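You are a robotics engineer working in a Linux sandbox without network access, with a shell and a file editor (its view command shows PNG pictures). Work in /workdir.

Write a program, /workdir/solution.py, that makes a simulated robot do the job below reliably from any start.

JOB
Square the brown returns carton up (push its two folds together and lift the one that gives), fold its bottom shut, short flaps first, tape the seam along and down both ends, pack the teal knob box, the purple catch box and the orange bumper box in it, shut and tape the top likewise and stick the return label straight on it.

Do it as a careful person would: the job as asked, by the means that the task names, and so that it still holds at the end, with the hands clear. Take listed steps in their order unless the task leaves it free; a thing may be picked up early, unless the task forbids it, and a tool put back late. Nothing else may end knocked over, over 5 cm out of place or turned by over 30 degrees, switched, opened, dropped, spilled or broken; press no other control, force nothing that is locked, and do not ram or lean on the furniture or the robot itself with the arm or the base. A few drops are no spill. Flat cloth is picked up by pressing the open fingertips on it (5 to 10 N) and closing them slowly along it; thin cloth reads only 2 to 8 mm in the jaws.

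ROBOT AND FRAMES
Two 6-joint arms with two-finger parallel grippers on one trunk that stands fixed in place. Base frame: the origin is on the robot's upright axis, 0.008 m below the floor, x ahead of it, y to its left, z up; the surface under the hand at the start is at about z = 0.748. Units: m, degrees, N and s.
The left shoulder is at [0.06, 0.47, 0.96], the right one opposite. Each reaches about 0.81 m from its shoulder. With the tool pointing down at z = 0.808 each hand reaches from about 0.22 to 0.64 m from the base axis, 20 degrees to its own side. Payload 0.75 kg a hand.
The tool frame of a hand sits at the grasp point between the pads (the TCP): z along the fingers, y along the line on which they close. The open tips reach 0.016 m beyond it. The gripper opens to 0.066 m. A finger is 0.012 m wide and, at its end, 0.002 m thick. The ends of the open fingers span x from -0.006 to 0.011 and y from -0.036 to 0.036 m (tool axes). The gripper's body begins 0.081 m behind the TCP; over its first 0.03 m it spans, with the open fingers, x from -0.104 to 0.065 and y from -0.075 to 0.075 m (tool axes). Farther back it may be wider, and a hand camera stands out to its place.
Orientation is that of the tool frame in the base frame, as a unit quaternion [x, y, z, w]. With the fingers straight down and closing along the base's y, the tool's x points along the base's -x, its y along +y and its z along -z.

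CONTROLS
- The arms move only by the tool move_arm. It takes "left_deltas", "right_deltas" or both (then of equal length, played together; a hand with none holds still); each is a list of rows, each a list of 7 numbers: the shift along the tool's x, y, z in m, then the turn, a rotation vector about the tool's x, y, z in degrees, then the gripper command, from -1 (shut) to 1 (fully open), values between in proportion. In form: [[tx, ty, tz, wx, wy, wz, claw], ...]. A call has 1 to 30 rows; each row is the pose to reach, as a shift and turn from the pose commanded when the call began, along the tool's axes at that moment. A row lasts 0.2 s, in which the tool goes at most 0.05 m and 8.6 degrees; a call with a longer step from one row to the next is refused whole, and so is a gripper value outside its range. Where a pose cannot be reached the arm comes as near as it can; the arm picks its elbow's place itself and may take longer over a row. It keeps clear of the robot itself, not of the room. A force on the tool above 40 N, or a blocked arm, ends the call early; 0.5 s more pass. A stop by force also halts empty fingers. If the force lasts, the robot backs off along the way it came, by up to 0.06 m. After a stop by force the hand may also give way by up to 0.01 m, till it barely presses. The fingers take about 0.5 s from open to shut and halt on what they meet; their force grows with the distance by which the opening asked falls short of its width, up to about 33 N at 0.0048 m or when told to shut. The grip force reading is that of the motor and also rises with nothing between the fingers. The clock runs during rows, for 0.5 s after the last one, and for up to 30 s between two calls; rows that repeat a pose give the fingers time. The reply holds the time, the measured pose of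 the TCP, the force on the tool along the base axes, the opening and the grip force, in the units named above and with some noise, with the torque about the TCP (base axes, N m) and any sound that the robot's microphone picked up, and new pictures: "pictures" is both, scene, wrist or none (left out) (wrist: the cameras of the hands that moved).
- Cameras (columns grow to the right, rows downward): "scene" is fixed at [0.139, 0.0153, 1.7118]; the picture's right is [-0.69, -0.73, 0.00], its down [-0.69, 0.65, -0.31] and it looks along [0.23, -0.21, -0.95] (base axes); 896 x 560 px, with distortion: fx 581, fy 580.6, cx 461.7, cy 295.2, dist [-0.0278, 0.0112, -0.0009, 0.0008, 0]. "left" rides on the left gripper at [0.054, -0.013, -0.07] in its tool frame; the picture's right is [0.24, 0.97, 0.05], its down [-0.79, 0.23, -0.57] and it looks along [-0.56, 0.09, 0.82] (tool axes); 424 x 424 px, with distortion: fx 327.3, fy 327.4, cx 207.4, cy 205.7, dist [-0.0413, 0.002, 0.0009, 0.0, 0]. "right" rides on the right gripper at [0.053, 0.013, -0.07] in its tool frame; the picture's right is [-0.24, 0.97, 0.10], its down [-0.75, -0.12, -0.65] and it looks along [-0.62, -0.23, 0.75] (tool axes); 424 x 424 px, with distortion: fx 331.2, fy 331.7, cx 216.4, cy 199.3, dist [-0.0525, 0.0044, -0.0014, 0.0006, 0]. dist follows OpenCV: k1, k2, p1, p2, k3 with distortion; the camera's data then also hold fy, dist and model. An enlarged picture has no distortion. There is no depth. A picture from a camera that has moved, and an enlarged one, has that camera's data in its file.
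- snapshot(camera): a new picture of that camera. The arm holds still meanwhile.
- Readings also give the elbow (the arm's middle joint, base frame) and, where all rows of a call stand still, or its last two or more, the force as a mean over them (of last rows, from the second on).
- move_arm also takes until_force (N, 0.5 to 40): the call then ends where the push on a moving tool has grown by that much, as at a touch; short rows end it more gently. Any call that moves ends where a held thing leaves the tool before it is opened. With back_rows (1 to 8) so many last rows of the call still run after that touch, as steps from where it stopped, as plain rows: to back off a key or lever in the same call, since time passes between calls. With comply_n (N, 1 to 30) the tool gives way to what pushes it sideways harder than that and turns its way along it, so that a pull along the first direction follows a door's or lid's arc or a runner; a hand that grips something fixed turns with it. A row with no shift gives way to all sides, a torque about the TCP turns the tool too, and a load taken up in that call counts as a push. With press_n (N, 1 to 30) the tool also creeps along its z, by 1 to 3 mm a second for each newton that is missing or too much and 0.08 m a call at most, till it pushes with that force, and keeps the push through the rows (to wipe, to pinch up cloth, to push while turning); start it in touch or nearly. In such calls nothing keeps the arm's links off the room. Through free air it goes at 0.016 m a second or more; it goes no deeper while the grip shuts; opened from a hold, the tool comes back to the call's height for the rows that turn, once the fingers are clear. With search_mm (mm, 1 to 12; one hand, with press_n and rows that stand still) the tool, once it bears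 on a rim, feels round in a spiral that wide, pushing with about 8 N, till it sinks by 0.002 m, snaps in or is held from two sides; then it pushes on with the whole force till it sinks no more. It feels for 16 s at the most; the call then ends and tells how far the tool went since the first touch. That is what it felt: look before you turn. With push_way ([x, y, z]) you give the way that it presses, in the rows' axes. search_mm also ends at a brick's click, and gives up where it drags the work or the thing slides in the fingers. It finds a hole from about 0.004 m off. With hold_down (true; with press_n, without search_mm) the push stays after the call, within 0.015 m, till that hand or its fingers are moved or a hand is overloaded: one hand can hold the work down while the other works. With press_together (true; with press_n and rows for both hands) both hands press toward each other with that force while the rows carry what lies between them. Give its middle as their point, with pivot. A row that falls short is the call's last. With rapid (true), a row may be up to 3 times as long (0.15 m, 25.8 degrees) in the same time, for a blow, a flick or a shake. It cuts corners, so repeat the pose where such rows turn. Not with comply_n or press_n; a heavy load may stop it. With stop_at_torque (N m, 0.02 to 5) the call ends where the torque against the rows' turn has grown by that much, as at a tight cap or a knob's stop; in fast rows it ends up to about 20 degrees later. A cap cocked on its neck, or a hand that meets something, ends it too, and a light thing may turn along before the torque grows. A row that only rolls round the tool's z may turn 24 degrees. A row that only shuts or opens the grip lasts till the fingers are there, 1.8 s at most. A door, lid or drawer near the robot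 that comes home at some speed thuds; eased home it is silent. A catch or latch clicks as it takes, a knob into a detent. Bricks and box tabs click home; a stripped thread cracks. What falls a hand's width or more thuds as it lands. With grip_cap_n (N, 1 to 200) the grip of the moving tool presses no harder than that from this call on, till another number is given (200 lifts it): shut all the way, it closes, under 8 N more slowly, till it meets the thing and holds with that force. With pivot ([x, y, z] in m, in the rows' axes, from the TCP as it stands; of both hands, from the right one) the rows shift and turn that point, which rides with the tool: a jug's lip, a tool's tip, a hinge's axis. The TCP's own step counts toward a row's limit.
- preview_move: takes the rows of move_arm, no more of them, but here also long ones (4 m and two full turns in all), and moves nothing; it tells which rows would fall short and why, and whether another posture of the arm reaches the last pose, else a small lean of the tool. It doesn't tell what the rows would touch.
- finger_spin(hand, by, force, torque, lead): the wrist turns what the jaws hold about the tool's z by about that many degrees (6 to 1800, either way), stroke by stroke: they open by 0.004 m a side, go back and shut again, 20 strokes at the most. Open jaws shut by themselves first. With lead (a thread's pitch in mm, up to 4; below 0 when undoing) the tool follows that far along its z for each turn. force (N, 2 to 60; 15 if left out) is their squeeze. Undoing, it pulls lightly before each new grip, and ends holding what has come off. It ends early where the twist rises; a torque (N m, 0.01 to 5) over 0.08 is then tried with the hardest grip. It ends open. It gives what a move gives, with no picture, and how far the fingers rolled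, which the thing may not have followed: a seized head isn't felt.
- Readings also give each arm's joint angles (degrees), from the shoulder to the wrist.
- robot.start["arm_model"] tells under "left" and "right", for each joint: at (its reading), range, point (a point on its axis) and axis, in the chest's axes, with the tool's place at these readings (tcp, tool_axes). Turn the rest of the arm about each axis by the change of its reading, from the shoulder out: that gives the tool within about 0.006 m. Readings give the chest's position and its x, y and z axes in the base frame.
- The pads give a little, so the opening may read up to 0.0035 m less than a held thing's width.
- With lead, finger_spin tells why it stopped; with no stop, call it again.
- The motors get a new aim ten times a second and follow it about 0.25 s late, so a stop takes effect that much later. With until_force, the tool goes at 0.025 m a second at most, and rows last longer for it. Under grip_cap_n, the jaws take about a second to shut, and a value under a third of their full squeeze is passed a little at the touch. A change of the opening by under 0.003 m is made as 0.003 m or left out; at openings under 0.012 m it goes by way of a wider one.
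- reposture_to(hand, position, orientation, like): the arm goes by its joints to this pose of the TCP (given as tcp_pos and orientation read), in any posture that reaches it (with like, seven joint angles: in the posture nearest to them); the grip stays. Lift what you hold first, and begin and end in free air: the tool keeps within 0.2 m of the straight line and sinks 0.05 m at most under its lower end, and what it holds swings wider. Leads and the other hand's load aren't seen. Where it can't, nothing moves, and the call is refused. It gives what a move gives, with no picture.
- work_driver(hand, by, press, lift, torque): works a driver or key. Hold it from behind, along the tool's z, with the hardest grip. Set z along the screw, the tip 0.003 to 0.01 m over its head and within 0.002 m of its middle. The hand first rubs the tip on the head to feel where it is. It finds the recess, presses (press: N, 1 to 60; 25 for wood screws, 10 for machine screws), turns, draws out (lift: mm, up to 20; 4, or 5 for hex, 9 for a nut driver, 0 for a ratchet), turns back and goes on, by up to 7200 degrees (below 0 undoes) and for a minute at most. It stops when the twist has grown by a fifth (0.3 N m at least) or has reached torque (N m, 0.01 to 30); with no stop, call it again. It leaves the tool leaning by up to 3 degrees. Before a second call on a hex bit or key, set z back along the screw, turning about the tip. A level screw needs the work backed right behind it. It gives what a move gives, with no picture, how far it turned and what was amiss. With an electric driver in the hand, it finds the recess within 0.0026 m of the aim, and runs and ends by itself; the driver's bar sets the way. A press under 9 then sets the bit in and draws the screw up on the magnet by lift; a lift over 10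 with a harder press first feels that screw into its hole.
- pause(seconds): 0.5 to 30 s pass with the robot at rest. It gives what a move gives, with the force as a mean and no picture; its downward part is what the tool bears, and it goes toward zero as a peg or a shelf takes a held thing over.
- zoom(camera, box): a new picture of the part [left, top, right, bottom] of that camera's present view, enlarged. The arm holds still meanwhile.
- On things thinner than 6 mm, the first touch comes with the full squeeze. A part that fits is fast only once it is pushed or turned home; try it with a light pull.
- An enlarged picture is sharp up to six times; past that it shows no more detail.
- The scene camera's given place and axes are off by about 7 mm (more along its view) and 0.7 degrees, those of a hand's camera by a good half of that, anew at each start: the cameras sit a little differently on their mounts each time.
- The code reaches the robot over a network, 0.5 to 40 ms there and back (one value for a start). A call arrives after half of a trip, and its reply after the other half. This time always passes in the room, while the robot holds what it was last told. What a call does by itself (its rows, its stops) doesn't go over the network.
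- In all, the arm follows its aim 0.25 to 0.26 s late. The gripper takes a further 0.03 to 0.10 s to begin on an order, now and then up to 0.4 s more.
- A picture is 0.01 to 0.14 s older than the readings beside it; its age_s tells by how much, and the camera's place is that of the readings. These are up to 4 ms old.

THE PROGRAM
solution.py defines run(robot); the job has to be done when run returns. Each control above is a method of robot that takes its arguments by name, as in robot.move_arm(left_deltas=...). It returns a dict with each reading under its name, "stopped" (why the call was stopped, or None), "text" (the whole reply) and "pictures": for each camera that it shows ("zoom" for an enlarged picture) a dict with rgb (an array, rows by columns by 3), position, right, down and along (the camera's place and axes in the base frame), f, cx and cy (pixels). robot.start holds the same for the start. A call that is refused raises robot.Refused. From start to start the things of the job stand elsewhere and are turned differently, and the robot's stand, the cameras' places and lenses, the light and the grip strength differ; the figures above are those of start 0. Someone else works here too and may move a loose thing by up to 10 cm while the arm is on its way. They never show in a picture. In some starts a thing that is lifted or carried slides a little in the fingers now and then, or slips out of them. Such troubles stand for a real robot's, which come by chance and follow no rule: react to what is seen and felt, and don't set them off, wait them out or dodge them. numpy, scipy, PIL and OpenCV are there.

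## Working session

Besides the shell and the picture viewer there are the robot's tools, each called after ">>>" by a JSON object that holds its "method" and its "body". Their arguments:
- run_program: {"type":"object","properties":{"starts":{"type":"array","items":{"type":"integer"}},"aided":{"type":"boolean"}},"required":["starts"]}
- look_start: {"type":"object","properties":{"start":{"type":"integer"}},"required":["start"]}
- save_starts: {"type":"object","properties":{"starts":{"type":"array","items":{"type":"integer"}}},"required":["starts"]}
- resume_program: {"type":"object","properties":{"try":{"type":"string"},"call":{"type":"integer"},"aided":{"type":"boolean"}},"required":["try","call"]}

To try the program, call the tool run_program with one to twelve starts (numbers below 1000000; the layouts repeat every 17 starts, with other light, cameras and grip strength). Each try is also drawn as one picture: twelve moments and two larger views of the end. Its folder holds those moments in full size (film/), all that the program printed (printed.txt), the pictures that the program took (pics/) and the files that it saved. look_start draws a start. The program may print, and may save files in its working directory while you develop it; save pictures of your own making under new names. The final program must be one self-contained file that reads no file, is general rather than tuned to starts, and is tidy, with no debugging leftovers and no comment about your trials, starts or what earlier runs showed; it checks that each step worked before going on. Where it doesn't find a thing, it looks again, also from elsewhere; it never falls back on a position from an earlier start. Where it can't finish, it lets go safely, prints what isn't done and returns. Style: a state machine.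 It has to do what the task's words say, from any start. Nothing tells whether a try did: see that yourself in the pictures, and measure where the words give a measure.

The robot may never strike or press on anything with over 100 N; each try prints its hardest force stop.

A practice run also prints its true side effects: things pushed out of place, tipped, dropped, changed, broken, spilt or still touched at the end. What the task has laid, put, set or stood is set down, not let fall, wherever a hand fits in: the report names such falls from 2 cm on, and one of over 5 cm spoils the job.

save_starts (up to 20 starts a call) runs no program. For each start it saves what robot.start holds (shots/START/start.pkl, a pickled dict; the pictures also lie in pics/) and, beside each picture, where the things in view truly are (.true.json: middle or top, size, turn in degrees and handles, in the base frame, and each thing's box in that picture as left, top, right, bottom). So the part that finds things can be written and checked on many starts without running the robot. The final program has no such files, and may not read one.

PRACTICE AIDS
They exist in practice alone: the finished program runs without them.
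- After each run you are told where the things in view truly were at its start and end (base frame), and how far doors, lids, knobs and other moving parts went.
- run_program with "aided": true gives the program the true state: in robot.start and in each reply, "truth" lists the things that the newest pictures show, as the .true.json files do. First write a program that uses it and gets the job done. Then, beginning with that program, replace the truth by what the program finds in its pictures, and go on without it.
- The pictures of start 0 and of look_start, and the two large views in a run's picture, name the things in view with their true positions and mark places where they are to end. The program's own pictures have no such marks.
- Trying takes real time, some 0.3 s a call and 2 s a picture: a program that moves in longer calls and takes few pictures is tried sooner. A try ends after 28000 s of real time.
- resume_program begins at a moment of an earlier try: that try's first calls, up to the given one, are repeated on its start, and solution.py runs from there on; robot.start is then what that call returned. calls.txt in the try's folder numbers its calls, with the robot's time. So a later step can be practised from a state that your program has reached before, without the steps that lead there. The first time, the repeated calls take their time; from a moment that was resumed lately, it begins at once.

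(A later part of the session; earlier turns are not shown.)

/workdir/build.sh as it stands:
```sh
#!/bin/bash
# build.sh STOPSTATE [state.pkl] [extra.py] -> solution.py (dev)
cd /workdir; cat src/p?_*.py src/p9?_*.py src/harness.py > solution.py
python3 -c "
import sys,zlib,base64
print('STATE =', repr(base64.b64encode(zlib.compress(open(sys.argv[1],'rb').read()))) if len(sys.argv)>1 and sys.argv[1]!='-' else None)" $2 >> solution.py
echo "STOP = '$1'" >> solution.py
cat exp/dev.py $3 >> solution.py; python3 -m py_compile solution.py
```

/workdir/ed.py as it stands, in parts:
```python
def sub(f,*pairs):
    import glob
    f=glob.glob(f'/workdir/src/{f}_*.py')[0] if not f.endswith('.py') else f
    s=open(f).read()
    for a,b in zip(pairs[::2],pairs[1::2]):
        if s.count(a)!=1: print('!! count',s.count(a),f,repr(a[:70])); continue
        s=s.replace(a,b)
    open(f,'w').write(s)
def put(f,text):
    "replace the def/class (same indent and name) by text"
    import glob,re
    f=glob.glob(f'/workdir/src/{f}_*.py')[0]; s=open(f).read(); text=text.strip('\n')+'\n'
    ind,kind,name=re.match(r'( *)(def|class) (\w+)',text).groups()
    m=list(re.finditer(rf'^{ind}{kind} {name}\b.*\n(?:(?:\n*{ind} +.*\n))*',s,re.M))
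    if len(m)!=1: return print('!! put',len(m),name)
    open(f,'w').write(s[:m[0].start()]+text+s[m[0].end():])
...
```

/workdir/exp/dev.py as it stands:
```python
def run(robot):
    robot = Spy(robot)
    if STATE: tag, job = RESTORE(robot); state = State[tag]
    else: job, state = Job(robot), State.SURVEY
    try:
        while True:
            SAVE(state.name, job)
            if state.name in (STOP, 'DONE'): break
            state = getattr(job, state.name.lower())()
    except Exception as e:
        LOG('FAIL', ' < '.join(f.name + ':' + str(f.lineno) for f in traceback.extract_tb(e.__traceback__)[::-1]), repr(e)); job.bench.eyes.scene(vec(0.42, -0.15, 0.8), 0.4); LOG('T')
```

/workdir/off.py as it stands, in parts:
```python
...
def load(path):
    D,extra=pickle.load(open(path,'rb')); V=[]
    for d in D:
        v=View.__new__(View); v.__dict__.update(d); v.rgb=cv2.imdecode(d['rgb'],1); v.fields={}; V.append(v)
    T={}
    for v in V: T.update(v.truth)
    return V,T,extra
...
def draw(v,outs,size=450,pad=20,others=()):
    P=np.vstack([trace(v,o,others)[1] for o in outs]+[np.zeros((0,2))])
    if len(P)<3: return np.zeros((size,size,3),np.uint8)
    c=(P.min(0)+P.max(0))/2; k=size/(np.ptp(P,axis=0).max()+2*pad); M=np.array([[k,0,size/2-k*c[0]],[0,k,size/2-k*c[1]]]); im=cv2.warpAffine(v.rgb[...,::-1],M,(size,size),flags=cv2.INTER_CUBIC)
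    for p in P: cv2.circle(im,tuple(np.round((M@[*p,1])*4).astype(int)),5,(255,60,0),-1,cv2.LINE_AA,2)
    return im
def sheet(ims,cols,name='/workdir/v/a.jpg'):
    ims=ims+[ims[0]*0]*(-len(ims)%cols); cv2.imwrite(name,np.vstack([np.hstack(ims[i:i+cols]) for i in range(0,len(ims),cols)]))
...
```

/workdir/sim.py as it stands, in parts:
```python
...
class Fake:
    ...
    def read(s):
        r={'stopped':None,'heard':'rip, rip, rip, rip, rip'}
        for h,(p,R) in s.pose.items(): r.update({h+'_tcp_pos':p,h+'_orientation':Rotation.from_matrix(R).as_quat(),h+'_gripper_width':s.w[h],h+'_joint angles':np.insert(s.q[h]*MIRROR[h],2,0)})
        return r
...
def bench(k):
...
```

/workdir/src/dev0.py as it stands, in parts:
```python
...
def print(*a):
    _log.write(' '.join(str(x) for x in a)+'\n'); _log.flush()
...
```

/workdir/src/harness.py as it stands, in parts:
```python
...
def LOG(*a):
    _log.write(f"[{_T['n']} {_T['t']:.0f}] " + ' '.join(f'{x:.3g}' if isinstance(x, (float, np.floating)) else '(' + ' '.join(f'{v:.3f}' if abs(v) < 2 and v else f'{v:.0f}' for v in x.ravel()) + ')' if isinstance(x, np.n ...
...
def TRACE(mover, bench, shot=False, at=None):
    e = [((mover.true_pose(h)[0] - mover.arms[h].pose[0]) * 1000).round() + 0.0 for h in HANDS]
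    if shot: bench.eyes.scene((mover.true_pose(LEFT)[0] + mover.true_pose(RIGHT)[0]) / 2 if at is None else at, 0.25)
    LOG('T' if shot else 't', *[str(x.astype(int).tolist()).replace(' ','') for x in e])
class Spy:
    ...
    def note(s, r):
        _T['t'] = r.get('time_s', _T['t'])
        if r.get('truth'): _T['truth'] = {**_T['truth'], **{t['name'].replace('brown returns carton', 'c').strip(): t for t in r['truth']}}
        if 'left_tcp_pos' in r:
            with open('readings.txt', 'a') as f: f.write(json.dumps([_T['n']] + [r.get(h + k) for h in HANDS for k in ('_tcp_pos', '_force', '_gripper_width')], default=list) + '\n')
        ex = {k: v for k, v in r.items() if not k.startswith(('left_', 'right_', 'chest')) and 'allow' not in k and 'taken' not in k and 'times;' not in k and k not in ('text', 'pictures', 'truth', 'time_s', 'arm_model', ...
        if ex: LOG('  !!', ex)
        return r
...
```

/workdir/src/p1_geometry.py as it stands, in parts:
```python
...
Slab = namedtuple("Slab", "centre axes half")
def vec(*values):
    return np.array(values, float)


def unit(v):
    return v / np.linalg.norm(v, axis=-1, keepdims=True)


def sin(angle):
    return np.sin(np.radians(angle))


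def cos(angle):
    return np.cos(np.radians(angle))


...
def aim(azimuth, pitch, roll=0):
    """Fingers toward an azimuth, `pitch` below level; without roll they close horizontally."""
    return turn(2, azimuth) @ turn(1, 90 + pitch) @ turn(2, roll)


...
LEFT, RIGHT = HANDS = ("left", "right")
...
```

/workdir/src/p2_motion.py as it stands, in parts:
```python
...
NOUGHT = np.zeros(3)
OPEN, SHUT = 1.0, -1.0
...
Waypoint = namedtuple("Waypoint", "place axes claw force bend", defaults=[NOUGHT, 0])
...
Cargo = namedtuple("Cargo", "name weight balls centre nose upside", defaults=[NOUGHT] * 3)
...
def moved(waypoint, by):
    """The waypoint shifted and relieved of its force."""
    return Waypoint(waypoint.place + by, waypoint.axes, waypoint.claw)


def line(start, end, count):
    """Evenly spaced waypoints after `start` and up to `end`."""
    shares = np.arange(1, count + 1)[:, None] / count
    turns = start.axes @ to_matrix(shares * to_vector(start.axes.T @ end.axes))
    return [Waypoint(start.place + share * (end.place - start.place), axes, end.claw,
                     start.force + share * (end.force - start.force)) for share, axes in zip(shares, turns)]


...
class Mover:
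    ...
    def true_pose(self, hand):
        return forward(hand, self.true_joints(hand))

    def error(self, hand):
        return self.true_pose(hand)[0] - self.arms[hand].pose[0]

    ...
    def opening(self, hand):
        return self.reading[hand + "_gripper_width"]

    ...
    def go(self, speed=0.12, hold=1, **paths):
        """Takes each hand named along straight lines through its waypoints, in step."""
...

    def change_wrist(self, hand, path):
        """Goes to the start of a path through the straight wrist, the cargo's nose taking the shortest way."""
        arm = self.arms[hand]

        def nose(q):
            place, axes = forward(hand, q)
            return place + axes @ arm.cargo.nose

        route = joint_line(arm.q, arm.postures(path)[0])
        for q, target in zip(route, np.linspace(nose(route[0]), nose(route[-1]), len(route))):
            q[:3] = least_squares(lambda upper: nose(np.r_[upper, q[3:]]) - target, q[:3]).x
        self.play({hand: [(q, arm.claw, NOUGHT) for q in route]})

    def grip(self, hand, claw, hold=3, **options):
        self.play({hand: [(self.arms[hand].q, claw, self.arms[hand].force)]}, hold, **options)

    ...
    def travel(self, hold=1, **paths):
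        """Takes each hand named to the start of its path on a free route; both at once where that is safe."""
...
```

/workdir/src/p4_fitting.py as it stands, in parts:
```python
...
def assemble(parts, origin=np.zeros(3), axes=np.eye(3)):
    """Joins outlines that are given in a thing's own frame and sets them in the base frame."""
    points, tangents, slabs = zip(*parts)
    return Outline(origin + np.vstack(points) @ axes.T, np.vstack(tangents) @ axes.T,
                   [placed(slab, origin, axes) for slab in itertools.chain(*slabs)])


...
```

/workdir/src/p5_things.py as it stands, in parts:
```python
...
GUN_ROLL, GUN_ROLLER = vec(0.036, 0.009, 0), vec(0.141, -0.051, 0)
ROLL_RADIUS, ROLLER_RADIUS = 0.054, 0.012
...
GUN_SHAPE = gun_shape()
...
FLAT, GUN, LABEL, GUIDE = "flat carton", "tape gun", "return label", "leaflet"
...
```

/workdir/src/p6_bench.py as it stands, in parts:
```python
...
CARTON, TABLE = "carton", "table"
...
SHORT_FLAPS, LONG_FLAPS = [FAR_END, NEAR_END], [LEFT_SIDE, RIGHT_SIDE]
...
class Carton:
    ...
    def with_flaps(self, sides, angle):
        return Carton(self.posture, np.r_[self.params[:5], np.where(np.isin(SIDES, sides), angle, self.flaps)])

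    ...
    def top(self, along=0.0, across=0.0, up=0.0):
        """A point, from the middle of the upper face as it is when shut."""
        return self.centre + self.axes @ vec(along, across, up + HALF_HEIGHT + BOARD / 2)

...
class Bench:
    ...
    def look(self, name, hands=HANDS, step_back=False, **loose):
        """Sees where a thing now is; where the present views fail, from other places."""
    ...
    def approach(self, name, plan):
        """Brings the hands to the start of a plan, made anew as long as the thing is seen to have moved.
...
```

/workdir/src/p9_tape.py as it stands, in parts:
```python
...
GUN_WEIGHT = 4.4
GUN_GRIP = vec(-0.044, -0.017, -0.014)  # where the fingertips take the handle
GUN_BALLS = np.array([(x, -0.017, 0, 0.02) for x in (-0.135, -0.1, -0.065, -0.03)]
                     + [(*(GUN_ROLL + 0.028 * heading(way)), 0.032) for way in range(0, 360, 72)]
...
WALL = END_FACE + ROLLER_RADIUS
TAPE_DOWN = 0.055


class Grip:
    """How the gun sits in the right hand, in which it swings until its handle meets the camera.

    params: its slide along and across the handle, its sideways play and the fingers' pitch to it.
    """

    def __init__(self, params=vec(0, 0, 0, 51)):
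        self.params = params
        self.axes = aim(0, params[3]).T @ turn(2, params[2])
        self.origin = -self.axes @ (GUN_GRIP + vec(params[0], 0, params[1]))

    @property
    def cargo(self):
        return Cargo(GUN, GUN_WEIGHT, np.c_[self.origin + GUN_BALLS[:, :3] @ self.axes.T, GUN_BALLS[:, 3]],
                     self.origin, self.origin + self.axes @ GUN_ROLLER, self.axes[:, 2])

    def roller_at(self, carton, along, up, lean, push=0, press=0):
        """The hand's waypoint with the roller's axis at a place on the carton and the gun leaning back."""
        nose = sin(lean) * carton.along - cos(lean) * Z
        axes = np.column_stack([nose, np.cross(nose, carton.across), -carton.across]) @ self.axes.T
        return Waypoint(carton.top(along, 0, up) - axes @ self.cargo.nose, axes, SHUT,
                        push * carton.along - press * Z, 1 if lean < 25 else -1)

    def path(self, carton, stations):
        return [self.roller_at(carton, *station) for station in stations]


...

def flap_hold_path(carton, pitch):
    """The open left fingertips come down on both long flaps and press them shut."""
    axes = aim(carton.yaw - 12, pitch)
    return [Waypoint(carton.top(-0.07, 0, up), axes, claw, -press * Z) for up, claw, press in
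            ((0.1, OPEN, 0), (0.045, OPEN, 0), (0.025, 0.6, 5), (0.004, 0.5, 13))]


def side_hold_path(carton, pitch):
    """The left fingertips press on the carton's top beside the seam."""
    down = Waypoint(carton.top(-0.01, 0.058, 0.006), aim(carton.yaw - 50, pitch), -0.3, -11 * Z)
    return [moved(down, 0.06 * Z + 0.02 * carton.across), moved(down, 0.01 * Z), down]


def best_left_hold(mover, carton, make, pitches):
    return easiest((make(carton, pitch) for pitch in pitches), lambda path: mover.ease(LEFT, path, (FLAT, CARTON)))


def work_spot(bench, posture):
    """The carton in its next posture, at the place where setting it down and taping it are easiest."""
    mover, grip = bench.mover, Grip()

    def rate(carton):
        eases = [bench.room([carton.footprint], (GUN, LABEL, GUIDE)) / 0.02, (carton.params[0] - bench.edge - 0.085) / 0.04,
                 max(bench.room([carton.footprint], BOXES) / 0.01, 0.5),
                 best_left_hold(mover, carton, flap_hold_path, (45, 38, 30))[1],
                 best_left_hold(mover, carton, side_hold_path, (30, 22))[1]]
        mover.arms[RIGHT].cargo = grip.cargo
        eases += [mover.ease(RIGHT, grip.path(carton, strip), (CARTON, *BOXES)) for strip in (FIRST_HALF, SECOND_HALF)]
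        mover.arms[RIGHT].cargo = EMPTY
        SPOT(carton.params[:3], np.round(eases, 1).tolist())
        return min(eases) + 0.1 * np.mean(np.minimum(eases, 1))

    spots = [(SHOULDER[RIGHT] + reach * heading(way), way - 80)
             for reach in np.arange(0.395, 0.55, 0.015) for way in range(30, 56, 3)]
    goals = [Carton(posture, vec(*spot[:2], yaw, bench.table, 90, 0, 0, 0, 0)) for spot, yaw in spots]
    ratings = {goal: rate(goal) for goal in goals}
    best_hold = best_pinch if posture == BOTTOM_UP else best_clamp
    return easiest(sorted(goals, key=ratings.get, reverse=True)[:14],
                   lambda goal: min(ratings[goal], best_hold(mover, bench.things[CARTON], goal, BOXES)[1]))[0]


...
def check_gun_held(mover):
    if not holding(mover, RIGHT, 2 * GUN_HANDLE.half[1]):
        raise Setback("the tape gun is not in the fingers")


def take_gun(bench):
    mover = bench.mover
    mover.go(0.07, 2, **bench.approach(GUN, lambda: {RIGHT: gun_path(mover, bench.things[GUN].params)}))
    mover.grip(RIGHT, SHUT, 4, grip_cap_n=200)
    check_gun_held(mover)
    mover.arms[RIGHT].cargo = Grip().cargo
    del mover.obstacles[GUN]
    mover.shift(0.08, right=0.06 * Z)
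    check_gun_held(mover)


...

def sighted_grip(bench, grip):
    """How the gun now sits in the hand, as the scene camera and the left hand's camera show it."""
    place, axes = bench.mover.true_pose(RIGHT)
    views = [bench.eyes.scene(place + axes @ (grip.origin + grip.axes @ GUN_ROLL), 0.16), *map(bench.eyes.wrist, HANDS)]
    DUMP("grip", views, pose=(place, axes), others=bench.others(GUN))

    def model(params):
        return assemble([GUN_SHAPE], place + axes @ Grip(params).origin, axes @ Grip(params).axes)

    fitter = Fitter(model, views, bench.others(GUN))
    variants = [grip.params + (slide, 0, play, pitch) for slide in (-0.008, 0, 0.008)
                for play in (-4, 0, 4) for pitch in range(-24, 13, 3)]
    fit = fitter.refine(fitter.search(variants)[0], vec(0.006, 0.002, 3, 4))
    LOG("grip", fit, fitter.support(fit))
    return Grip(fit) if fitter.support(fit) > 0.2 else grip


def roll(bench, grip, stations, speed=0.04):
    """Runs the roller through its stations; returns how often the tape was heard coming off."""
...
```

```bash
cd /workdir && export OMP_NUM_THREADS=1 OPENBLAS_NUM_THREADS=1 && cat > /tmp/t.py <<'E'
exec(open('/workdir/off.py').read())
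V,T,x=load('runs/070_start0/look_147_grip.pkl')
for k,t in T.items():
    if 'gun' in k or 'tape' in k: print(t)
place,axes=x['pose']
for p in (vec(0,0,0,51),vec(0.010,-0.002,5,52)):
    g=Grip(p); print(p, 'origin',place+axes@g.origin,'roller',place+axes@g.cargo.nose)
others=[Slab(*s) for s in x['others']]
def model(params): return assemble([GUN_SHAPE], place + axes @ Grip(params).origin, axes @ Grip(params).axes)
sheet([draw(v,[model(p)],size=430) for p in (vec(0,0,0,51),vec(0.010,-0.002,5,52)) for v in V],3)
E
python3 /tmp/t.py; cat src/p4_fitting.py | sed -n 60,151p
```

```text
{'name': 'red tape gun', 'centre': [0.511, -0.306, 1.038], 'size': [0.307, 0.125, 0.058], 'yaw': 155.0, 'tilt': 90, 'foot_top_z': [0.885, 1.192], 'handles': [[0.497, -0.296, 1.132]]}
[ 0.  0.  0. 51.] origin [ 0.511 -0.307  1.042] roller [ 0.472 -0.276  0.901]
[ 0.01  -0.002  5.    52.   ] origin [ 0.512 -0.311  1.054] roller [ 0.481 -0.29   0.909]
        dx, dy = (cv2.Sobel(tone, -1, *order, scale=1 / 8) for order in ((1, 0), (0, 1)))
        xx, yy, xy = (cv2.GaussianBlur(v.sum(2), None, 0.5) for v in (dx * dx, dy * dy, dx * dy))
        around = cv2.dilate(xx + yy, np.ones((5, 5))) + 4 * np.quantile(xx + yy, 0.4) + 2e-4
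        view.fields[0] = np.dstack([yy - xx, -2 * xy]) / around[..., None].astype(np.float32)
    return view.fields[blur]


def trace(view, outline, others):
    """The part of an outline that a view shows: which points, their pixels and their directions there."""
    seen = view.sees(outline.points, [*outline.slabs, *others])
    pixels = view.project(outline.points[seen])
    return seen, pixels, unit(view.project(outline.points[seen] + 0.001 * outline.tangents[seen]) - pixels + 1e-9)


def agreement(field, pixels, ways):
    """How well the edges at pixels (tries by points) run along the points' directions."""
    values = cv2.remap(field, pixels.astype(np.float32), None, cv2.INTER_LINEAR)
    return values[..., 0] * (ways[:, 0] ** 2 - ways[:, 1] ** 2) + values[..., 1] * 2 * ways[:, 0] * ways[:, 1]


def pixels_per_metre(view, outline):
    return view.focal[0] / np.linalg.norm(outline.points.mean(0) - view.place)


class Fitter:
    """Fits a model, which turns parameters (x, y, yaw and more) into an outline, to some views."""

    def __init__(self, model, views, others=()):
        self.model, self.views, self.others = model, views, others

    def traces(self, outline):
        traces = [(view, *trace(view, outline, self.others)) for view in self.views]
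        return [t for t in traces if t[1].sum() > 3]

    def support(self, params):
        """The mean agreement of the visible edge points, lowered where few are visible."""
        outline = self.model(params)
        scores = [agreement(edge_field(view, 0), pixels[None], ways)[0]
                  for view, _, pixels, ways in self.traces(outline)]
        return sum(map(np.sum, scores)) / (sum(map(len, scores)) + 0.05 * len(outline.points))

    def search(self, variants, shifts=np.zeros((1, 3)), blur=0.003, count=1):
        """The best few among variants of the parameters, each tried at all the level shifts."""
        scores = np.zeros((len(variants), len(shifts)))
        for score, params in zip(scores, variants):
            outline = self.model(params)
            for view, seen, _, ways in self.traces(outline):
                scale = pixels_per_metre(view, outline)
                thin = slice(None, None, 1 + len(ways) * len(shifts) // 100000)
                pixels = view.project(outline.points[seen][thin] + shifts[:, None])
                score += agreement(edge_field(view, blur * scale), pixels, ways[thin]).mean(1) * len(ways) * scale ** 0.5
        best = []
        for flat in np.argsort(-scores, axis=None)[:3000]:
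            variant, shift = divmod(flat, len(shifts))
            params = np.r_[variants[variant][:2] + shifts[shift, :2], variants[variant][2:]]
            if all(np.linalg.norm((params - other)[:3] / (0.015, 0.015, 10)) > 1 for other in best):
                best.append(params)
                if len(best) == count:
                    break
        return best

    def refine(self, params, leeway, reaches=(0.004, 0.003, 0.002, 0.0015, 0.001, 0.001)):
        """Draws the outline onto the nearest edges; `leeway` is how far each parameter may be off."""
        free = np.diag(leeway)[leeway > 0]
        change = np.zeros(len(free))
        for reach in reaches:
            outline = self.model(params + change @ free)
            nudged = np.array([self.model(params + change @ free + 0.01 * step).points for step in free])
            stiffness, pull = np.eye(len(free)), -change
            for view, seen, pixels, ways in self.traces(outline):
                normals = ways[:, ::-1] * (-1, 1)
                width = max(reach * pixels_per_metre(view, outline), 1.2)
                offsets = np.linspace(-2.5, 2.5, 31)[:, None]
                profile = agreement(edge_field(view, 0), pixels + width * offsets[..., None] * normals, ways)
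                weights = np.maximum(profile, 0) ** 3 * np.exp(-offsets ** 2 / 2)
                total = weights.sum(0) + 1e-6
                clarity = weights.max(0) / (weights.max(0) + 0.05) / 3
                rates = ((view.project(nudged[:, seen]) - pixels) * normals).sum(2) / (0.01 * width)
                stiffness += rates * clarity @ rates.T
                pull = pull + rates * clarity @ (1.4 * (weights * offsets).sum(0) / total)
            change += np.linalg.solve(stiffness, pull)
        return params + change @ free

    def locate(self, guesses, leeway, radius, turns=(0,), step=0.004, count=1):
        """The best fit within a radius of some guesses, tried at the given changes of yaw."""
        span = math.ceil(radius / step) * step
        shifts = level_grid((-span, -span), (span + 1e-6,) * 2, 0, step).reshape(-1, 3)
        variants = [guess + by * np.eye(len(guess))[2] for guess in guesses for by in turns]
        return max((self.refine(start, leeway) for start in self.search(variants, shifts, 0.4 * step, count)),
                   key=self.support)
```

View /workdir/v/a.jpg

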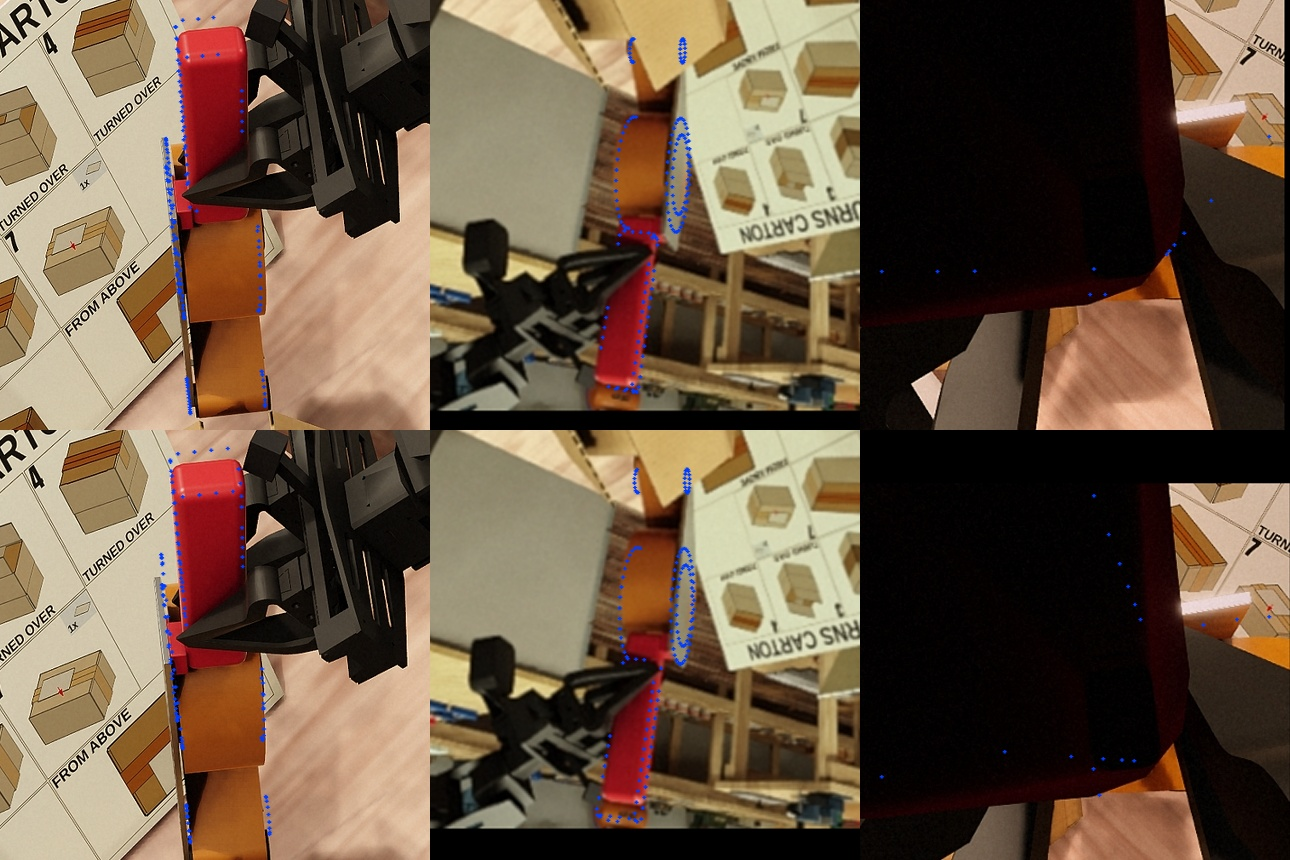

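```bash
cd /workdir && cat > _e.py <<'E'
from ed import *
s=open('src/p9_tape.py').read()
a=s.index('class Grip:'); b=s.index('def flap_hold_path')
s=s[:a]+'''# Lifted by its handle, the gun swings in the fingers until the handle meets the hand's camera.
GUN_IN_HAND = aim(0, 51).T
HELD_GUN = Cargo(GUN, GUN_WEIGHT, np.c_[(GUN_BALLS[:, :3] - GUN_HANG) @ GUN_IN_HAND.T, GUN_BALLS[:, 3]],
                 -GUN_IN_HAND @ GUN_HANG, GUN_IN_HAND @ (GUN_ROLLER - GUN_HANG), GUN_IN_HAND[:, 2])

# A stroke of the roller has stations (along, up, lean) on the way in, on the carton and on the
# way out, the force with which it bears (along, up) and the rips that are heard if the tape takes.
Stroke = namedtuple("Stroke", "way_in run way_out force rips")
UP_FAR_END = Stroke([(WALL + 0.035, -0.03, 0), (WALL + 0.02, -TAPE_DOWN, 0)],
                    [(WALL, -TAPE_DOWN, 0), (WALL, 0.006, 3)], [(WALL - 0.005, 0.032, 6)], (-6, 0), 3)
FAR_SEAM = Stroke([(0.1, 0.032, 8)], [(0.1, ROLLER_RADIUS, 8), (0.025, ROLLER_RADIUS, 8)], [(0.025, 0.03, 8)], (0, -8), 3)
NEAR_SEAM = Stroke([(0.025, 0.03, 40)], [(0.03, ROLLER_RADIUS, 40), (-0.105, ROLLER_RADIUS, 52)],
                   [(-0.112, 0.022, 56)], (0, -7), 5)
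DOWN_NEAR_END = Stroke([(-WALL - 0.012, 0.015, 56), (-WALL - 0.012, -0.01, 58)], [(-WALL, -0.01, 58), (-WALL, -TAPE_DOWN - 0.005, 58)],
                       [(-WALL - 0.02, -TAPE_DOWN, 56), (-WALL - 0.02, 0.02, 48), (-WALL, 0.06, 35)], (7.5, 0), 3)
FIRST_HALF, SECOND_HALF = (UP_FAR_END, FAR_SEAM), (NEAR_SEAM, DOWN_NEAR_END)


def roller_at(carton, along, up, lean):
    """The hand's waypoint with the roller's axis at a place on the carton and the gun leaning back."""
    nose = sin(lean) * carton.along - cos(lean) * Z
    axes = np.column_stack([nose, np.cross(nose, carton.across), -carton.across]) @ GUN_IN_HAND.T
    return Waypoint(carton.top(along, 0, up) - axes @ HELD_GUN.nose, axes, SHUT, bend=1 if lean < 25 else -1)


def roller_path(carton, strokes):
    return [roller_at(carton, *station) for stroke in strokes for station in stroke.way_in + stroke.run + stroke.way_out]


'''+s[b:]
s=s.replace('''GUN_BALLS = np''','''GUN_HANG = GUN_GRIP - (0.003, 0, 0)  # where they hold it once it hangs
GUN_BALLS = np''').replace('TAPE_DOWN = 0.055\n\n\n','TAPE_DOWN = 0.055\n\n')
s=s.replace('mover, grip = bench.mover, Grip()\n\n    def rate','mover = bench.mover\n\n    def rate').replace('cargo = grip.cargo','cargo = HELD_GUN').replace('grip.path(carton, strip)','roller_path(carton, strip)').replace('Grip().cargo','HELD_GUN')
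a=s.index('def sighted_grip')
s=s[:a]+'''def roll(bench, stroke):
    """Runs the roller through a stroke; returns the way out and how often the tape was heard coming off."""
    mover, carton = bench.mover, bench.things[CARTON]
    force = stroke.force[0] * carton.along + stroke.force[1] * Z
    way_in, run, way_out = ([roller_at(carton, *station) for station in part] for part in stroke[:3])
    mover.sounds.clear()
    mover.go(0.06, 0, right=way_in + run[:1])
    off = mover.bear(RIGHT, force)
    LOG("off", off)
    for w in line(run[0], run[1], math.ceil(np.linalg.norm(run[1].place - run[0].place) / 0.012)):
        mover.go(0.04, 0, right=[moved(w, off)._replace(force=force)])
        p, a = mover.true_pose(RIGHT); LOG("  at", (p + a @ HELD_GUN.nose - carton.top()) @ carton.axes)
    TRACE(mover, bench, True, carton.top())
    check_gun_held(mover)
    return [moved(waypoint, off) for waypoint in way_out], mover.sounds.count("rip")


def tape_seam(bench):
    mover = bench.mover
    mover.arms[RIGHT].cargo = HELD_GUN
    mover.travel(right=roller_path(bench.things[CARTON], FIRST_HALF))
    hold = bench.approach(CARTON, lambda: {LEFT: best_left_hold(mover, bench.things[CARTON], flap_hold_path, (45, 38))[0]})[LEFT]
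    mover.go(0.05, 2, left=hold)
    bench.note(CARTON, bench.things[CARTON].with_flaps(LONG_FLAPS, 90))
    carton = bench.look(CARTON, [])
    side = best_left_hold(mover, carton, side_hold_path, (30, 22))[0]
    for stroke in FIRST_HALF + SECOND_HALF:
        way_out, rips = roll(bench, stroke)
        LOG("rips", rips)
        if stroke is FAR_SEAM:
            mover.go(0.08, left=[moved(hold[-1], 0.04 * Z), *side])
        mover.go(0.06, 0, right=way_out)
        if stroke is FAR_SEAM:
            mover.change_wrist(RIGHT, roller_path(carton, SECOND_HALF))
    mover.go(0.08, left=side[::-1])
    bench.look(CARTON, [LEFT])
'''
open('src/p9_tape.py','w').write(s)
sub('p2','''    def change_wrist(''','''    def bear(self, hand, force):
        """Feels for a surface near a hand until it presses on it with a force; returns how far off that was."""
        start, way, off = self.arms[hand].waypoint, unit(force), NOUGHT
        for _ in range(4):
            self.go(0.04, 1, **{hand: [moved(start, off)._replace(force=force)]})
            miss = self.error(hand) @ way
            LOG("  bear", miss)
            if abs(miss) < 0.003:
                break
            off = off + miss * way
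        return off

    def change_wrist(''')
E
python3 _e.py && ./build.sh TURN_OVER runs/070_start0/state_142.pkl && echo ok
```

```text
ok
```

>>> {"method": "resume_program", "body": {"try": "070_start0", "call": 142, "aided": true}}

```text
start 0: the program ran to its end; ended at 373 s after 78 calls; force stops 0; side effects: none; picture: runs/071_start0/film.png
truly, at the start (base frame, m): brown returns carton middle [0.357, -0.201, 0.75], turned -76.0 degrees; teal knob box middle [0.276, 0.021, 0.766], turned 25.0 degrees; brown returns carton inside top [0.313, -0.212, 0.826], turned -76.0 degrees; purple catch box middle [0.389, 0.064, 0.765], turned 85.0 degrees; orange bumper box middle [0.256, 0.129, 0.763], turned 48.0 degrees; return label middle [0.53, 0.081, 0.823], turned -108.0 degrees; door panel middle [0.395, 0.228, 0.763], turned 4.0 degrees; door panel middle [0.26, 0.218, 0.763], turned 4.0 degrees; label feeder middle [0.554, 0.073, 0.785], turned -108.0 degrees; brown returns carton front bottom flap middle [0.27, -0.223, 0.75], turned to 0.0 degrees (shut 90.0, open 0.0); brown returns carton left bottom flap middle [0.266, -0.188, 0.756], turned to 0.0 degrees (shut 90.0, open 0.0); brown returns carton left wall middle [0.348, -0.167, 0.756], turned to 2.0 degrees (shut 90.0, open 0.0); brown returns carton back wall middle [0.393, -0.346, 0.759], turned to 178.0 degrees (shut 90.0, open 0.0); brown returns carton back bottom flap middle [0.307, -0.368, 0.759], turned to 0.0 degrees (shut 90.0, open 0.0); brown returns carton left top flap middle [0.43, -0.146, 0.756], turned to 0.0 degrees (shut 90.0, open 0.0); brown returns carton front top flap middle [0.443, -0.179, 0.75], turned to 0.0 degrees (shut 90.0, open 0.0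)
truly, at the end (base frame, m): brown returns carton middle [0.334, -0.264, 0.874], turned -29.0 degrees; teal knob box middle [0.276, 0.021, 0.766], turned 25.0 degrees; brown returns carton inside top [0.371, -0.197, 0.919], turned -29.0 degrees; purple catch box middle [0.389, 0.064, 0.765], turned 85.0 degrees; orange bumper box middle [0.256, 0.129, 0.763], turned 48.0 degrees; return label middle [0.53, 0.081, 0.823], turned -108.0 degrees; red tape gun middle [0.543, -0.556, 0.777], turned 20.0 degrees; brown returns carton left bottom flap middle [0.306, -0.16, 0.92], turned to 91.1 degrees (shut 90.0, open 0.0); brown returns carton back bottom flap middle [0.388, -0.161, 0.925], turned to 90.4 degrees (shut 90.0, open 0.0); brown returns carton left wall middle [0.272, -0.142, 0.874], turned to 90.8 degrees (shut 90.0, open 0.0); brown returns carton back wall middle [0.406, -0.128, 0.874], turned to 89.2 degrees (shut 90.0, open 0.0); brown returns carton right wall middle [0.468, -0.249, 0.874], turned to 90.8 degrees (shut 90.0, open 0.0); brown returns carton front bottom flap middle [0.353, -0.23, 0.925], turned to 90.3 degrees (shut 90.0, open 0.0); brown returns carton right bottom flap middle [0.434, -0.232, 0.921], turned to 90.7 degrees (shut 90.0, open 0.0); door panel middle [0.26, 0.218, 0.763], turned 4.0 degrees; brown returns carton left top flap middle [0.272, -0.142, 0.789], turned to 0.0 degrees (shut 90.0, open 0.0)
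truly, parts that move: brown returns carton front bottom flap turns from 90 (shut) to 0 (open) degrees: 0 at the start, 0 to 90.4 on the way, 90.3 at the end; brown returns carton left bottom flap turns from 90 (shut) to 0 (open) degrees: 0 at the start, 0 to 91.2 on the way, 91.1 at the end; brown returns carton left wall turns from 90 (shut) to 0 (open) degrees: 2 at the start, 2 to 90.8 on the way, 90.8 at the end; brown returns carton back wall turns from 90 (shut) to 0 (open) degrees: 178 at the start, 89.2 to 178 on the way, 89.2 at the end; brown returns carton back bottom flap turns from 90 (shut) to 0 (open) degrees: 0 at the start, 0 to 90.4 on the way, 90.4 at the end; brown returns carton left top flap turns from 90 (shut) to 0 (open) degrees: 0 at the start, 0 to 0 on the way, 0 at the end; brown returns carton front top flap turns from 90 (shut) to 0 (open) degrees: 0 at the start, 0 to 1.8 on the way, 1.8 at the end; brown returns carton right bottom flap turns from 90 (shut) to 0 (open) degrees: 90.5 at the start, 90.5 to 91.1 on the way, 90.7 at the end
```

```bash
cd /workdir && W=150 ./L | sed -e "s/ *!! {'heard': /H/" | cut -c1-150 | awk '{printf "%s%s", $0, (/  at |H/ ? " " : "\n")}'
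```

```text
## runs/071_start0
[142 261] ==== STATE TAPE
[146 271] carton (0.336 -0.175 -37 0.749 90 92 48 92 47) 0.291 0.28 | BB=47 BT=2 FB=46 LB=91 LW=90 RB=90 [0.294, -0.239, 0.874] y-36.0 t90
[148 275] carton (0.338 -0.177 -37 0.749 90 92 89 92 90) 0.382 0.374 | BB=90 FB=90 FT=2 LB=91 LW=91 RB=90 [0.293, -0.238, 0.874] y-37.0 t90
[150 278]   bear 0.00866
[151 279]   bear 0.00685
[152 280]   bear 0.00596
[153 281]   bear 0.00321
[153 281] off (-0.020 0.015 0)
[154 282]H'rip'} [154 282]   at (0.096 -0.005 -0.047) [155 283]H'rip'} [155 283]   at (0.096 -0.007 -0.037) [156 284]   at (0.096 -0.005 -0.028) [157 285]   at (0.096 -0.004 -0.018) [158 286]H'rip'} [158 286]   at (0.096 -0.005 -0.008) [159 287]H'rip'} [159 287]   at (0.086 -0.001 0.011) [160 287] T [-5,1,0] [-8,5,4] | BB=90 FB=90 FT=2 LB=91 LW=91 RB=90 [0.293, -0.238, 0.874] y-37.0 t90
[160 287] rips 4
[163 291]   bear -0.00189
[163 291] off (0 0 0)
[164 292]H'rip'} [164 292]   at (0.094 -0.003 0.014) [165 292]   at (0.084 -0.003 0.014) [166 293]H'rip'} [166 293]   at (0.074 -0.002 0.014) [167 294]   at (0.063 -0.003 0.014) [168 295]H'rip'} [168 295]   at (0.052 -0.002 0.014) [169 296]   at (0.045 -0.002 0.014) [170 297]H'rip'} [170 297]   at (0.033 -0.002 0.014) [171 297] T [-5,1,0] [1,-4,2] | BB=90 FB=90 FT=2 LB=91 LW=91 RB=91 [0.293, -0.238, 0.874] y-37.0 t90
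[171 297] rips 4
[178 320]   bear 0.000859
[178 320] off (0 0 0)
[179 321]   at (0.025 -0.001 0.011) [180 322]H'rip'} [180 322]   at (0.016 -0.001 0.011) [181 323]   at (0.005 -0.000 0.011) [182 324]H'rip'} [182 324]   at (-0.004 0.001 0.011) [183 324]   at (-0.012 -0.001 0.011) [184 325]H'rip'} [184 325]   at (-0.023 0.002 0.011) [185 326]   at (-0.031 0.002 0.011) [186 327]H'rip'} [186 327]   at (-0.040 0.002 0.011) [187 328]   at (-0.049 0.002 0.010) [188 329]H'rip'} [188 329]   at (-0.059 0.002 0.011) [189 330]   at (-0.069 0.002 0.010) [190 331]H'rip'} [190 331]   at (-0.078 0.000 0.010) [191 332]   at (-0.086 0.001 0.011) [192 333]H'rip'} [192 333]   at (-0.095 0.002 0.010) [193 334]   at (-0.105 0.002 0.010) [194 334] T [-1,-2,-1] [2,0,-1] | BB=90 BT=2 FB=90 LB=91 LW=91 RB=91 [0.294, -0.237, 0.874] y-37.0 t90
[194 334] rips 7
[197 339]H'rip'} [197 339]   bear 0.0148
[198 340]H'snap'} [198 340]   bear 0.0137
[199 341]   bear 0.016
[200 342]   bear 0.0152
[200 342] off (0.047 -0.036 0)
[201 343]   at (-0.050 -0.009 -0.008) [202 344]   at (-0.048 -0.009 -0.020) [203 345]   at (-0.046 -0.009 -0.027) [204 346]   at (-0.045 -0.009 -0.037) [205 347]   at (-0.044 -0.010 -0.046) [206 347] T [-1,-2,-1] [11,-11,5] | BB=90 FB=90 LB=91 LW=91 RB=91 [0.334, -0.264, 0.874] y-29.0 t90
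[206 347] rips 1
[210 355] carton (0.356 -0.224 -23 0.749 87 92 81 92 91) 0.137 0.154 | BB=90 FB=90 LB=91 LW=91 RB=91 [0.334, -0.264, 0.874] y-29.0 t90
[213 358] carton (0.370 -0.196 -30 0.749 92 92 91 91 90) 0.24 0.234 | BB=90 FB=90 LB=91 LW=91 RB=91 [0.334, -0.264, 0.874] y-29.0 t90
[213 358] ==== STATE RETURN_GUN
[220 373] find tape gun (0.541 -0.558 20 0.749 1.000) 0.479 | [0.543, -0.556, 0.777] 20.0
[220 373] ==== STATE TURN_OVER
```

```bash
cd /workdir && ls runs/071_start0/pics | tr '\n' ' ' | sed 's/[0-9a-z_]*.json //g'; cat P; ./P 071_start0 3 450 160 171 194 206 210 213
```

```text
177_zoom.png 178_left.png 180_zoom.png 193_zoom.png 205_zoom.png 230_zoom.png 242_zoom.png 246_zoom.png 247_left.png 249_zoom.png 250_left.png 257_zoom.png 258_right.png #!/usr/bin/env python3
# P run cols width call...   montage of pictures by call number
import sys,glob,subprocess,re
R=sorted(glob.glob(f'runs/{sys.argv[1]}*'))[-1] if '_' in sys.argv[1] else sorted(glob.glob(f'runs/*_start{sys.argv[1]}'))[-1]
calls=[int(l.split()[0]) for l in open(R+'/calls.txt') if re.search('snapshot|zoom',l)]
F=sorted(f for f in glob.glob(R+'/pics/*.png') if '/000_' not in f); M=dict(zip(calls[::-1],F[::-1]))
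subprocess.run(['./mont.py','v/a.jpg',*sys.argv[2:4],*[M[int(c)] for c in sys.argv[4:]]])
```

View /workdir/v/a.jpg

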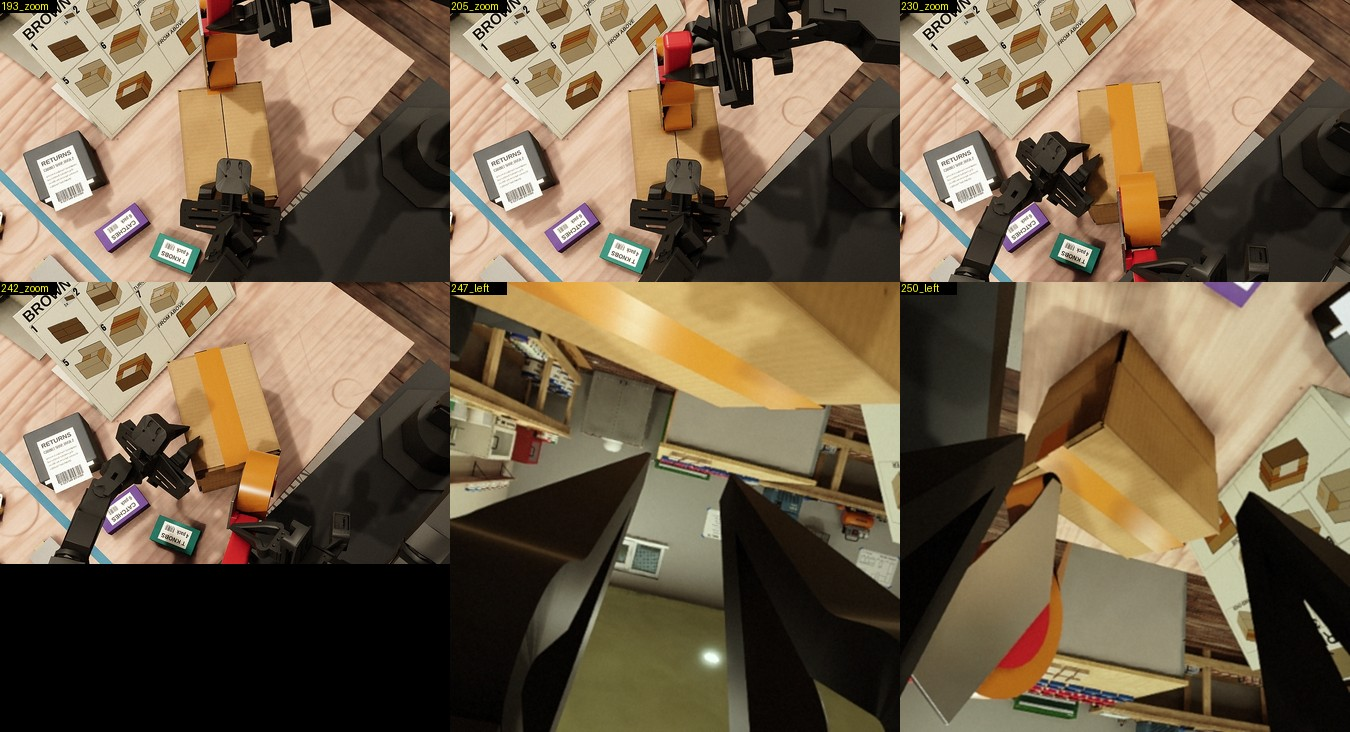

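```bash
cd /workdir && python3 - <<'E'
import cv2,numpy as np
a=cv2.imread('runs/071_start0/pics/250_left.png')[60:260,120:320]; a=cv2.resize(a,(500,500),interpolation=cv2.INTER_CUBIC); a=(255*(a/255.)**0.55).astype(np.uint8)
b=cv2.imread('runs/071_start0/pics/249_zoom.png'); print(b.shape); h,w=b.shape[:2]; b=cv2.resize(b[:,(w-h)//2:(w+h)//2],(500,500)); b=(255*(b/255.)**0.7).astype(np.uint8)
cv2.imwrite('v/a.jpg',np.hstack([a,b]))
E
sed -n '/^\[19[3-9]\|^\[20[0-2]/p' runs/071_start0/readings.txt | cut -c1-170; python3 ed.py deflection friction_lead
```

```text
(563, 896, 3)
[193, [0.3618, -0.1116, 0.9392], [2.5, -3.4, 15.8], 0.0234, [0.15, -0.0311, 1.0871], [2.7, -8.4, 0.2], 0.0216]
[195, [0.3618, -0.1116, 0.9392], [2.7, -2.9, 16.2], 0.0234, [0.1353, -0.0222, 1.0892], [1.8, -8.0, -6.4], 0.0216]
[196, [0.3618, -0.1116, 0.9392], [2.2, -2.6, 16.4], 0.0234, [0.12, -0.011, 1.0505], [-5.1, 12.3, -5.0], 0.0216]
[197, [0.3618, -0.1116, 0.9392], [2.1, -2.3, 15.7], 0.0234, [0.1307, -0.0194, 1.0544], [-5.8, 10.9, -5.7], 0.0239]
[198, [0.3618, -0.1116, 0.9392], [2.8, -2.7, 15.3], 0.0234, [0.1415, -0.0279, 1.0538], [-7.6, 14.6, -4.8], 0.0255]
[199, [0.3618, -0.1116, 0.9392], [2.9, -2.1, 15.5], 0.0234, [0.1547, -0.0369, 1.0535], [-7.8, 12.7, -4.6], 0.0255]
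[200, [0.3618, -0.1116, 0.9392], [2.9, -2.0, 14.9], 0.0234, [0.1658, -0.0475, 1.0528], [-7.5, 12.5, -5.4], 0.0257]
[201, [0.3618, -0.1116, 0.9392], [2.8, -1.8, 16.1], 0.0234, [0.1743, -0.0548, 1.0462], [-8.4, 13.1, -3.6], 0.026]
[202, [0.3618, -0.1116, 0.9392], [2.6, -2.3, 15.7], 0.0234, [0.1756, -0.0558, 1.0343], [-5.6, 4.0, 1.3], 0.026]
def deflection(hand, q, point, force):
    """How far the soft joints must be aimed beyond q to exert a force at a point."""
    elbow, wrist, forearm, axes = chain(hand, q)
    directions = np.array([Z, forearm[:, 1], forearm[:, 1], forearm[:, 0],
                           forearm @ turn(0, q[3]) @ Y, axes[:, 2]])
    origins = np.array([SHOULDER[hand], SHOULDER[hand], elbow, wrist, wrist, wrist])
    return np.degrees(np.cross(directions, point - origins) @ force / JOINT_STIFFNESS)

def friction_lead(q, sense):
    """How far the joints must be aimed beyond q against their sag and friction."""
    forearm = turn(1, q[1] + q[2] - 90) @ turn(0, q[3])
    fingers = forearm @ turn(1, q[4]) @ X
    hand = 0.15 * np.cross(Z, fingers)
    elbow = 0.6 * forearm[0, 0] + 0.15 * fingers[0]
    load = vec(0, sin(q[1] + 11.2) + elbow, elbow, hand @ forearm[:, 0], hand @ forearm[:, 1], 0)
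    friction = vec(0.13, 0.15, 0.25, 0.27, 0.3, 0.19) + vec(0, 0.61, 0.42, 0, 0, 0) * abs(load)
    return sense * friction - vec(0, 0.94, 0.66, 3.3, 2.3, 0) * load
```

View /workdir/v/a.jpg

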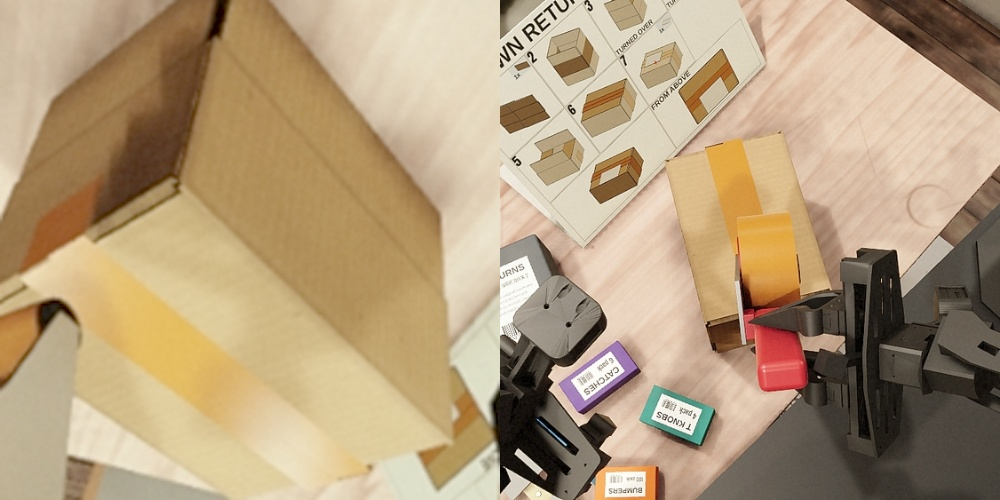

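```bash
cd /workdir && cat > _e.py <<'E'
from ed import *
put('p9_','''def roll(bench, stroke):
    """Runs the roller through a stroke; returns the way out and how often the tape was heard coming off."""
    mover, carton = bench.mover, bench.things[CARTON]
    force = stroke.force[0] * carton.along + stroke.force[1] * Z
    way_in, run, way_out = ([roller_at(carton, *station) for station in part] for part in stroke[:3])
    mover.sounds.clear()
    mover.go(0.06, 0, right=way_in + run[:1])
    off = mover.bear(RIGHT, force, 3 if force[2] else 0)
    LOG("off", off, mover.opening(RIGHT))
    mover.go(0.03, 1, right=[moved(run[1], off)._replace(force=force)])
    TRACE(mover, bench, True, carton.top())
    check_gun_held(mover)
    return [moved(waypoint, off) for waypoint in way_out], mover.sounds.count("rip")
''')
put('p2','''    def bear(self, hand, force, corrections):
        """Presses on a surface at the hand, feeling for it so many times; returns how far off it was."""
        start, way, off = self.arms[hand].waypoint, unit(force), NOUGHT
        while True:
            self.go(0.04, 1, **{hand: [moved(start, off)._replace(force=force)]})
            miss = self.error(hand) @ way
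            LOG("  bear", miss)
            if abs(miss) < 0.003 or not corrections:
                return off
            off, corrections = off + miss * way, corrections - 1
''')
sub('p9_','aim(carton.yaw - 50, pitch), -0.3, -11 * Z)','aim(carton.yaw - 50, pitch, 90), SHUT, -13 * Z)','carton.top(-0.01, 0.058, 0.006)','carton.top(-0.01, 0.055, 0.002)','(30, 22)','(38, 32)',
 '[(WALL, -TAPE_DOWN, 0), (WALL, 0.006, 3)]','[(WALL - 0.012, -TAPE_DOWN, 0), (WALL - 0.012, 0.006, 3)]')
E
python3 _e.py; grep -n "(38, 32)\|(30, 22)" src/p9_tape.py; sed -i 's/(30, 22)/(38, 32)/' src/p9_tape.py; ./build.sh RETURN_GUN runs/070_start0/state_142.pkl && echo ok
```

```text
66:                 best_left_hold(mover, carton, side_hold_path, (30, 22))[1]]
146:    side = best_left_hold(mover, carton, side_hold_path, (30, 22))[0]
okTraceback (most recent call last):
  File "/workdir/_e.py", line 2, in <module>
    put('p9_','''def roll(bench, stroke):
    ~~~^^^^^^^^^^^^^^^^^^^^^^^^^^^^^^^^^^
        """Runs the roller through a stroke; returns the way out and how often the tape was heard coming off."""
        ^^^^^^^^^^^^^^^^^^^^^^^^^^^^^^^^^^^^^^^^^^^^^^^^^^^^^^^^^^^^^^^^^^^^^^^^^^^^^^^^^^^^^^^^^^^^^^^^^^^^^^^^
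    ...<10 lines>...
        return [moved(waypoint, off) for waypoint in way_out], mover.sounds.count("rip")
        ^^^^^^^^^^^^^^^^^^^^^^^^^^^^^^^^^^^^^^^^^^^^^^^^^^^^^^^^^^^^^^^^^^^^^^^^^^^^^^^^
    ''')
    ^^^^
  File "/workdir/ed.py", line 12, in put
    f=glob.glob(f'/workdir/src/{f}_*.py')[0]; s=open(f).read(); text=text.strip('\n')+'\n'
      ~~~~~~~~~~~~~~~~~~~~~~~~~~~~~~~~~~~^^^
IndexError: list index out of range
```

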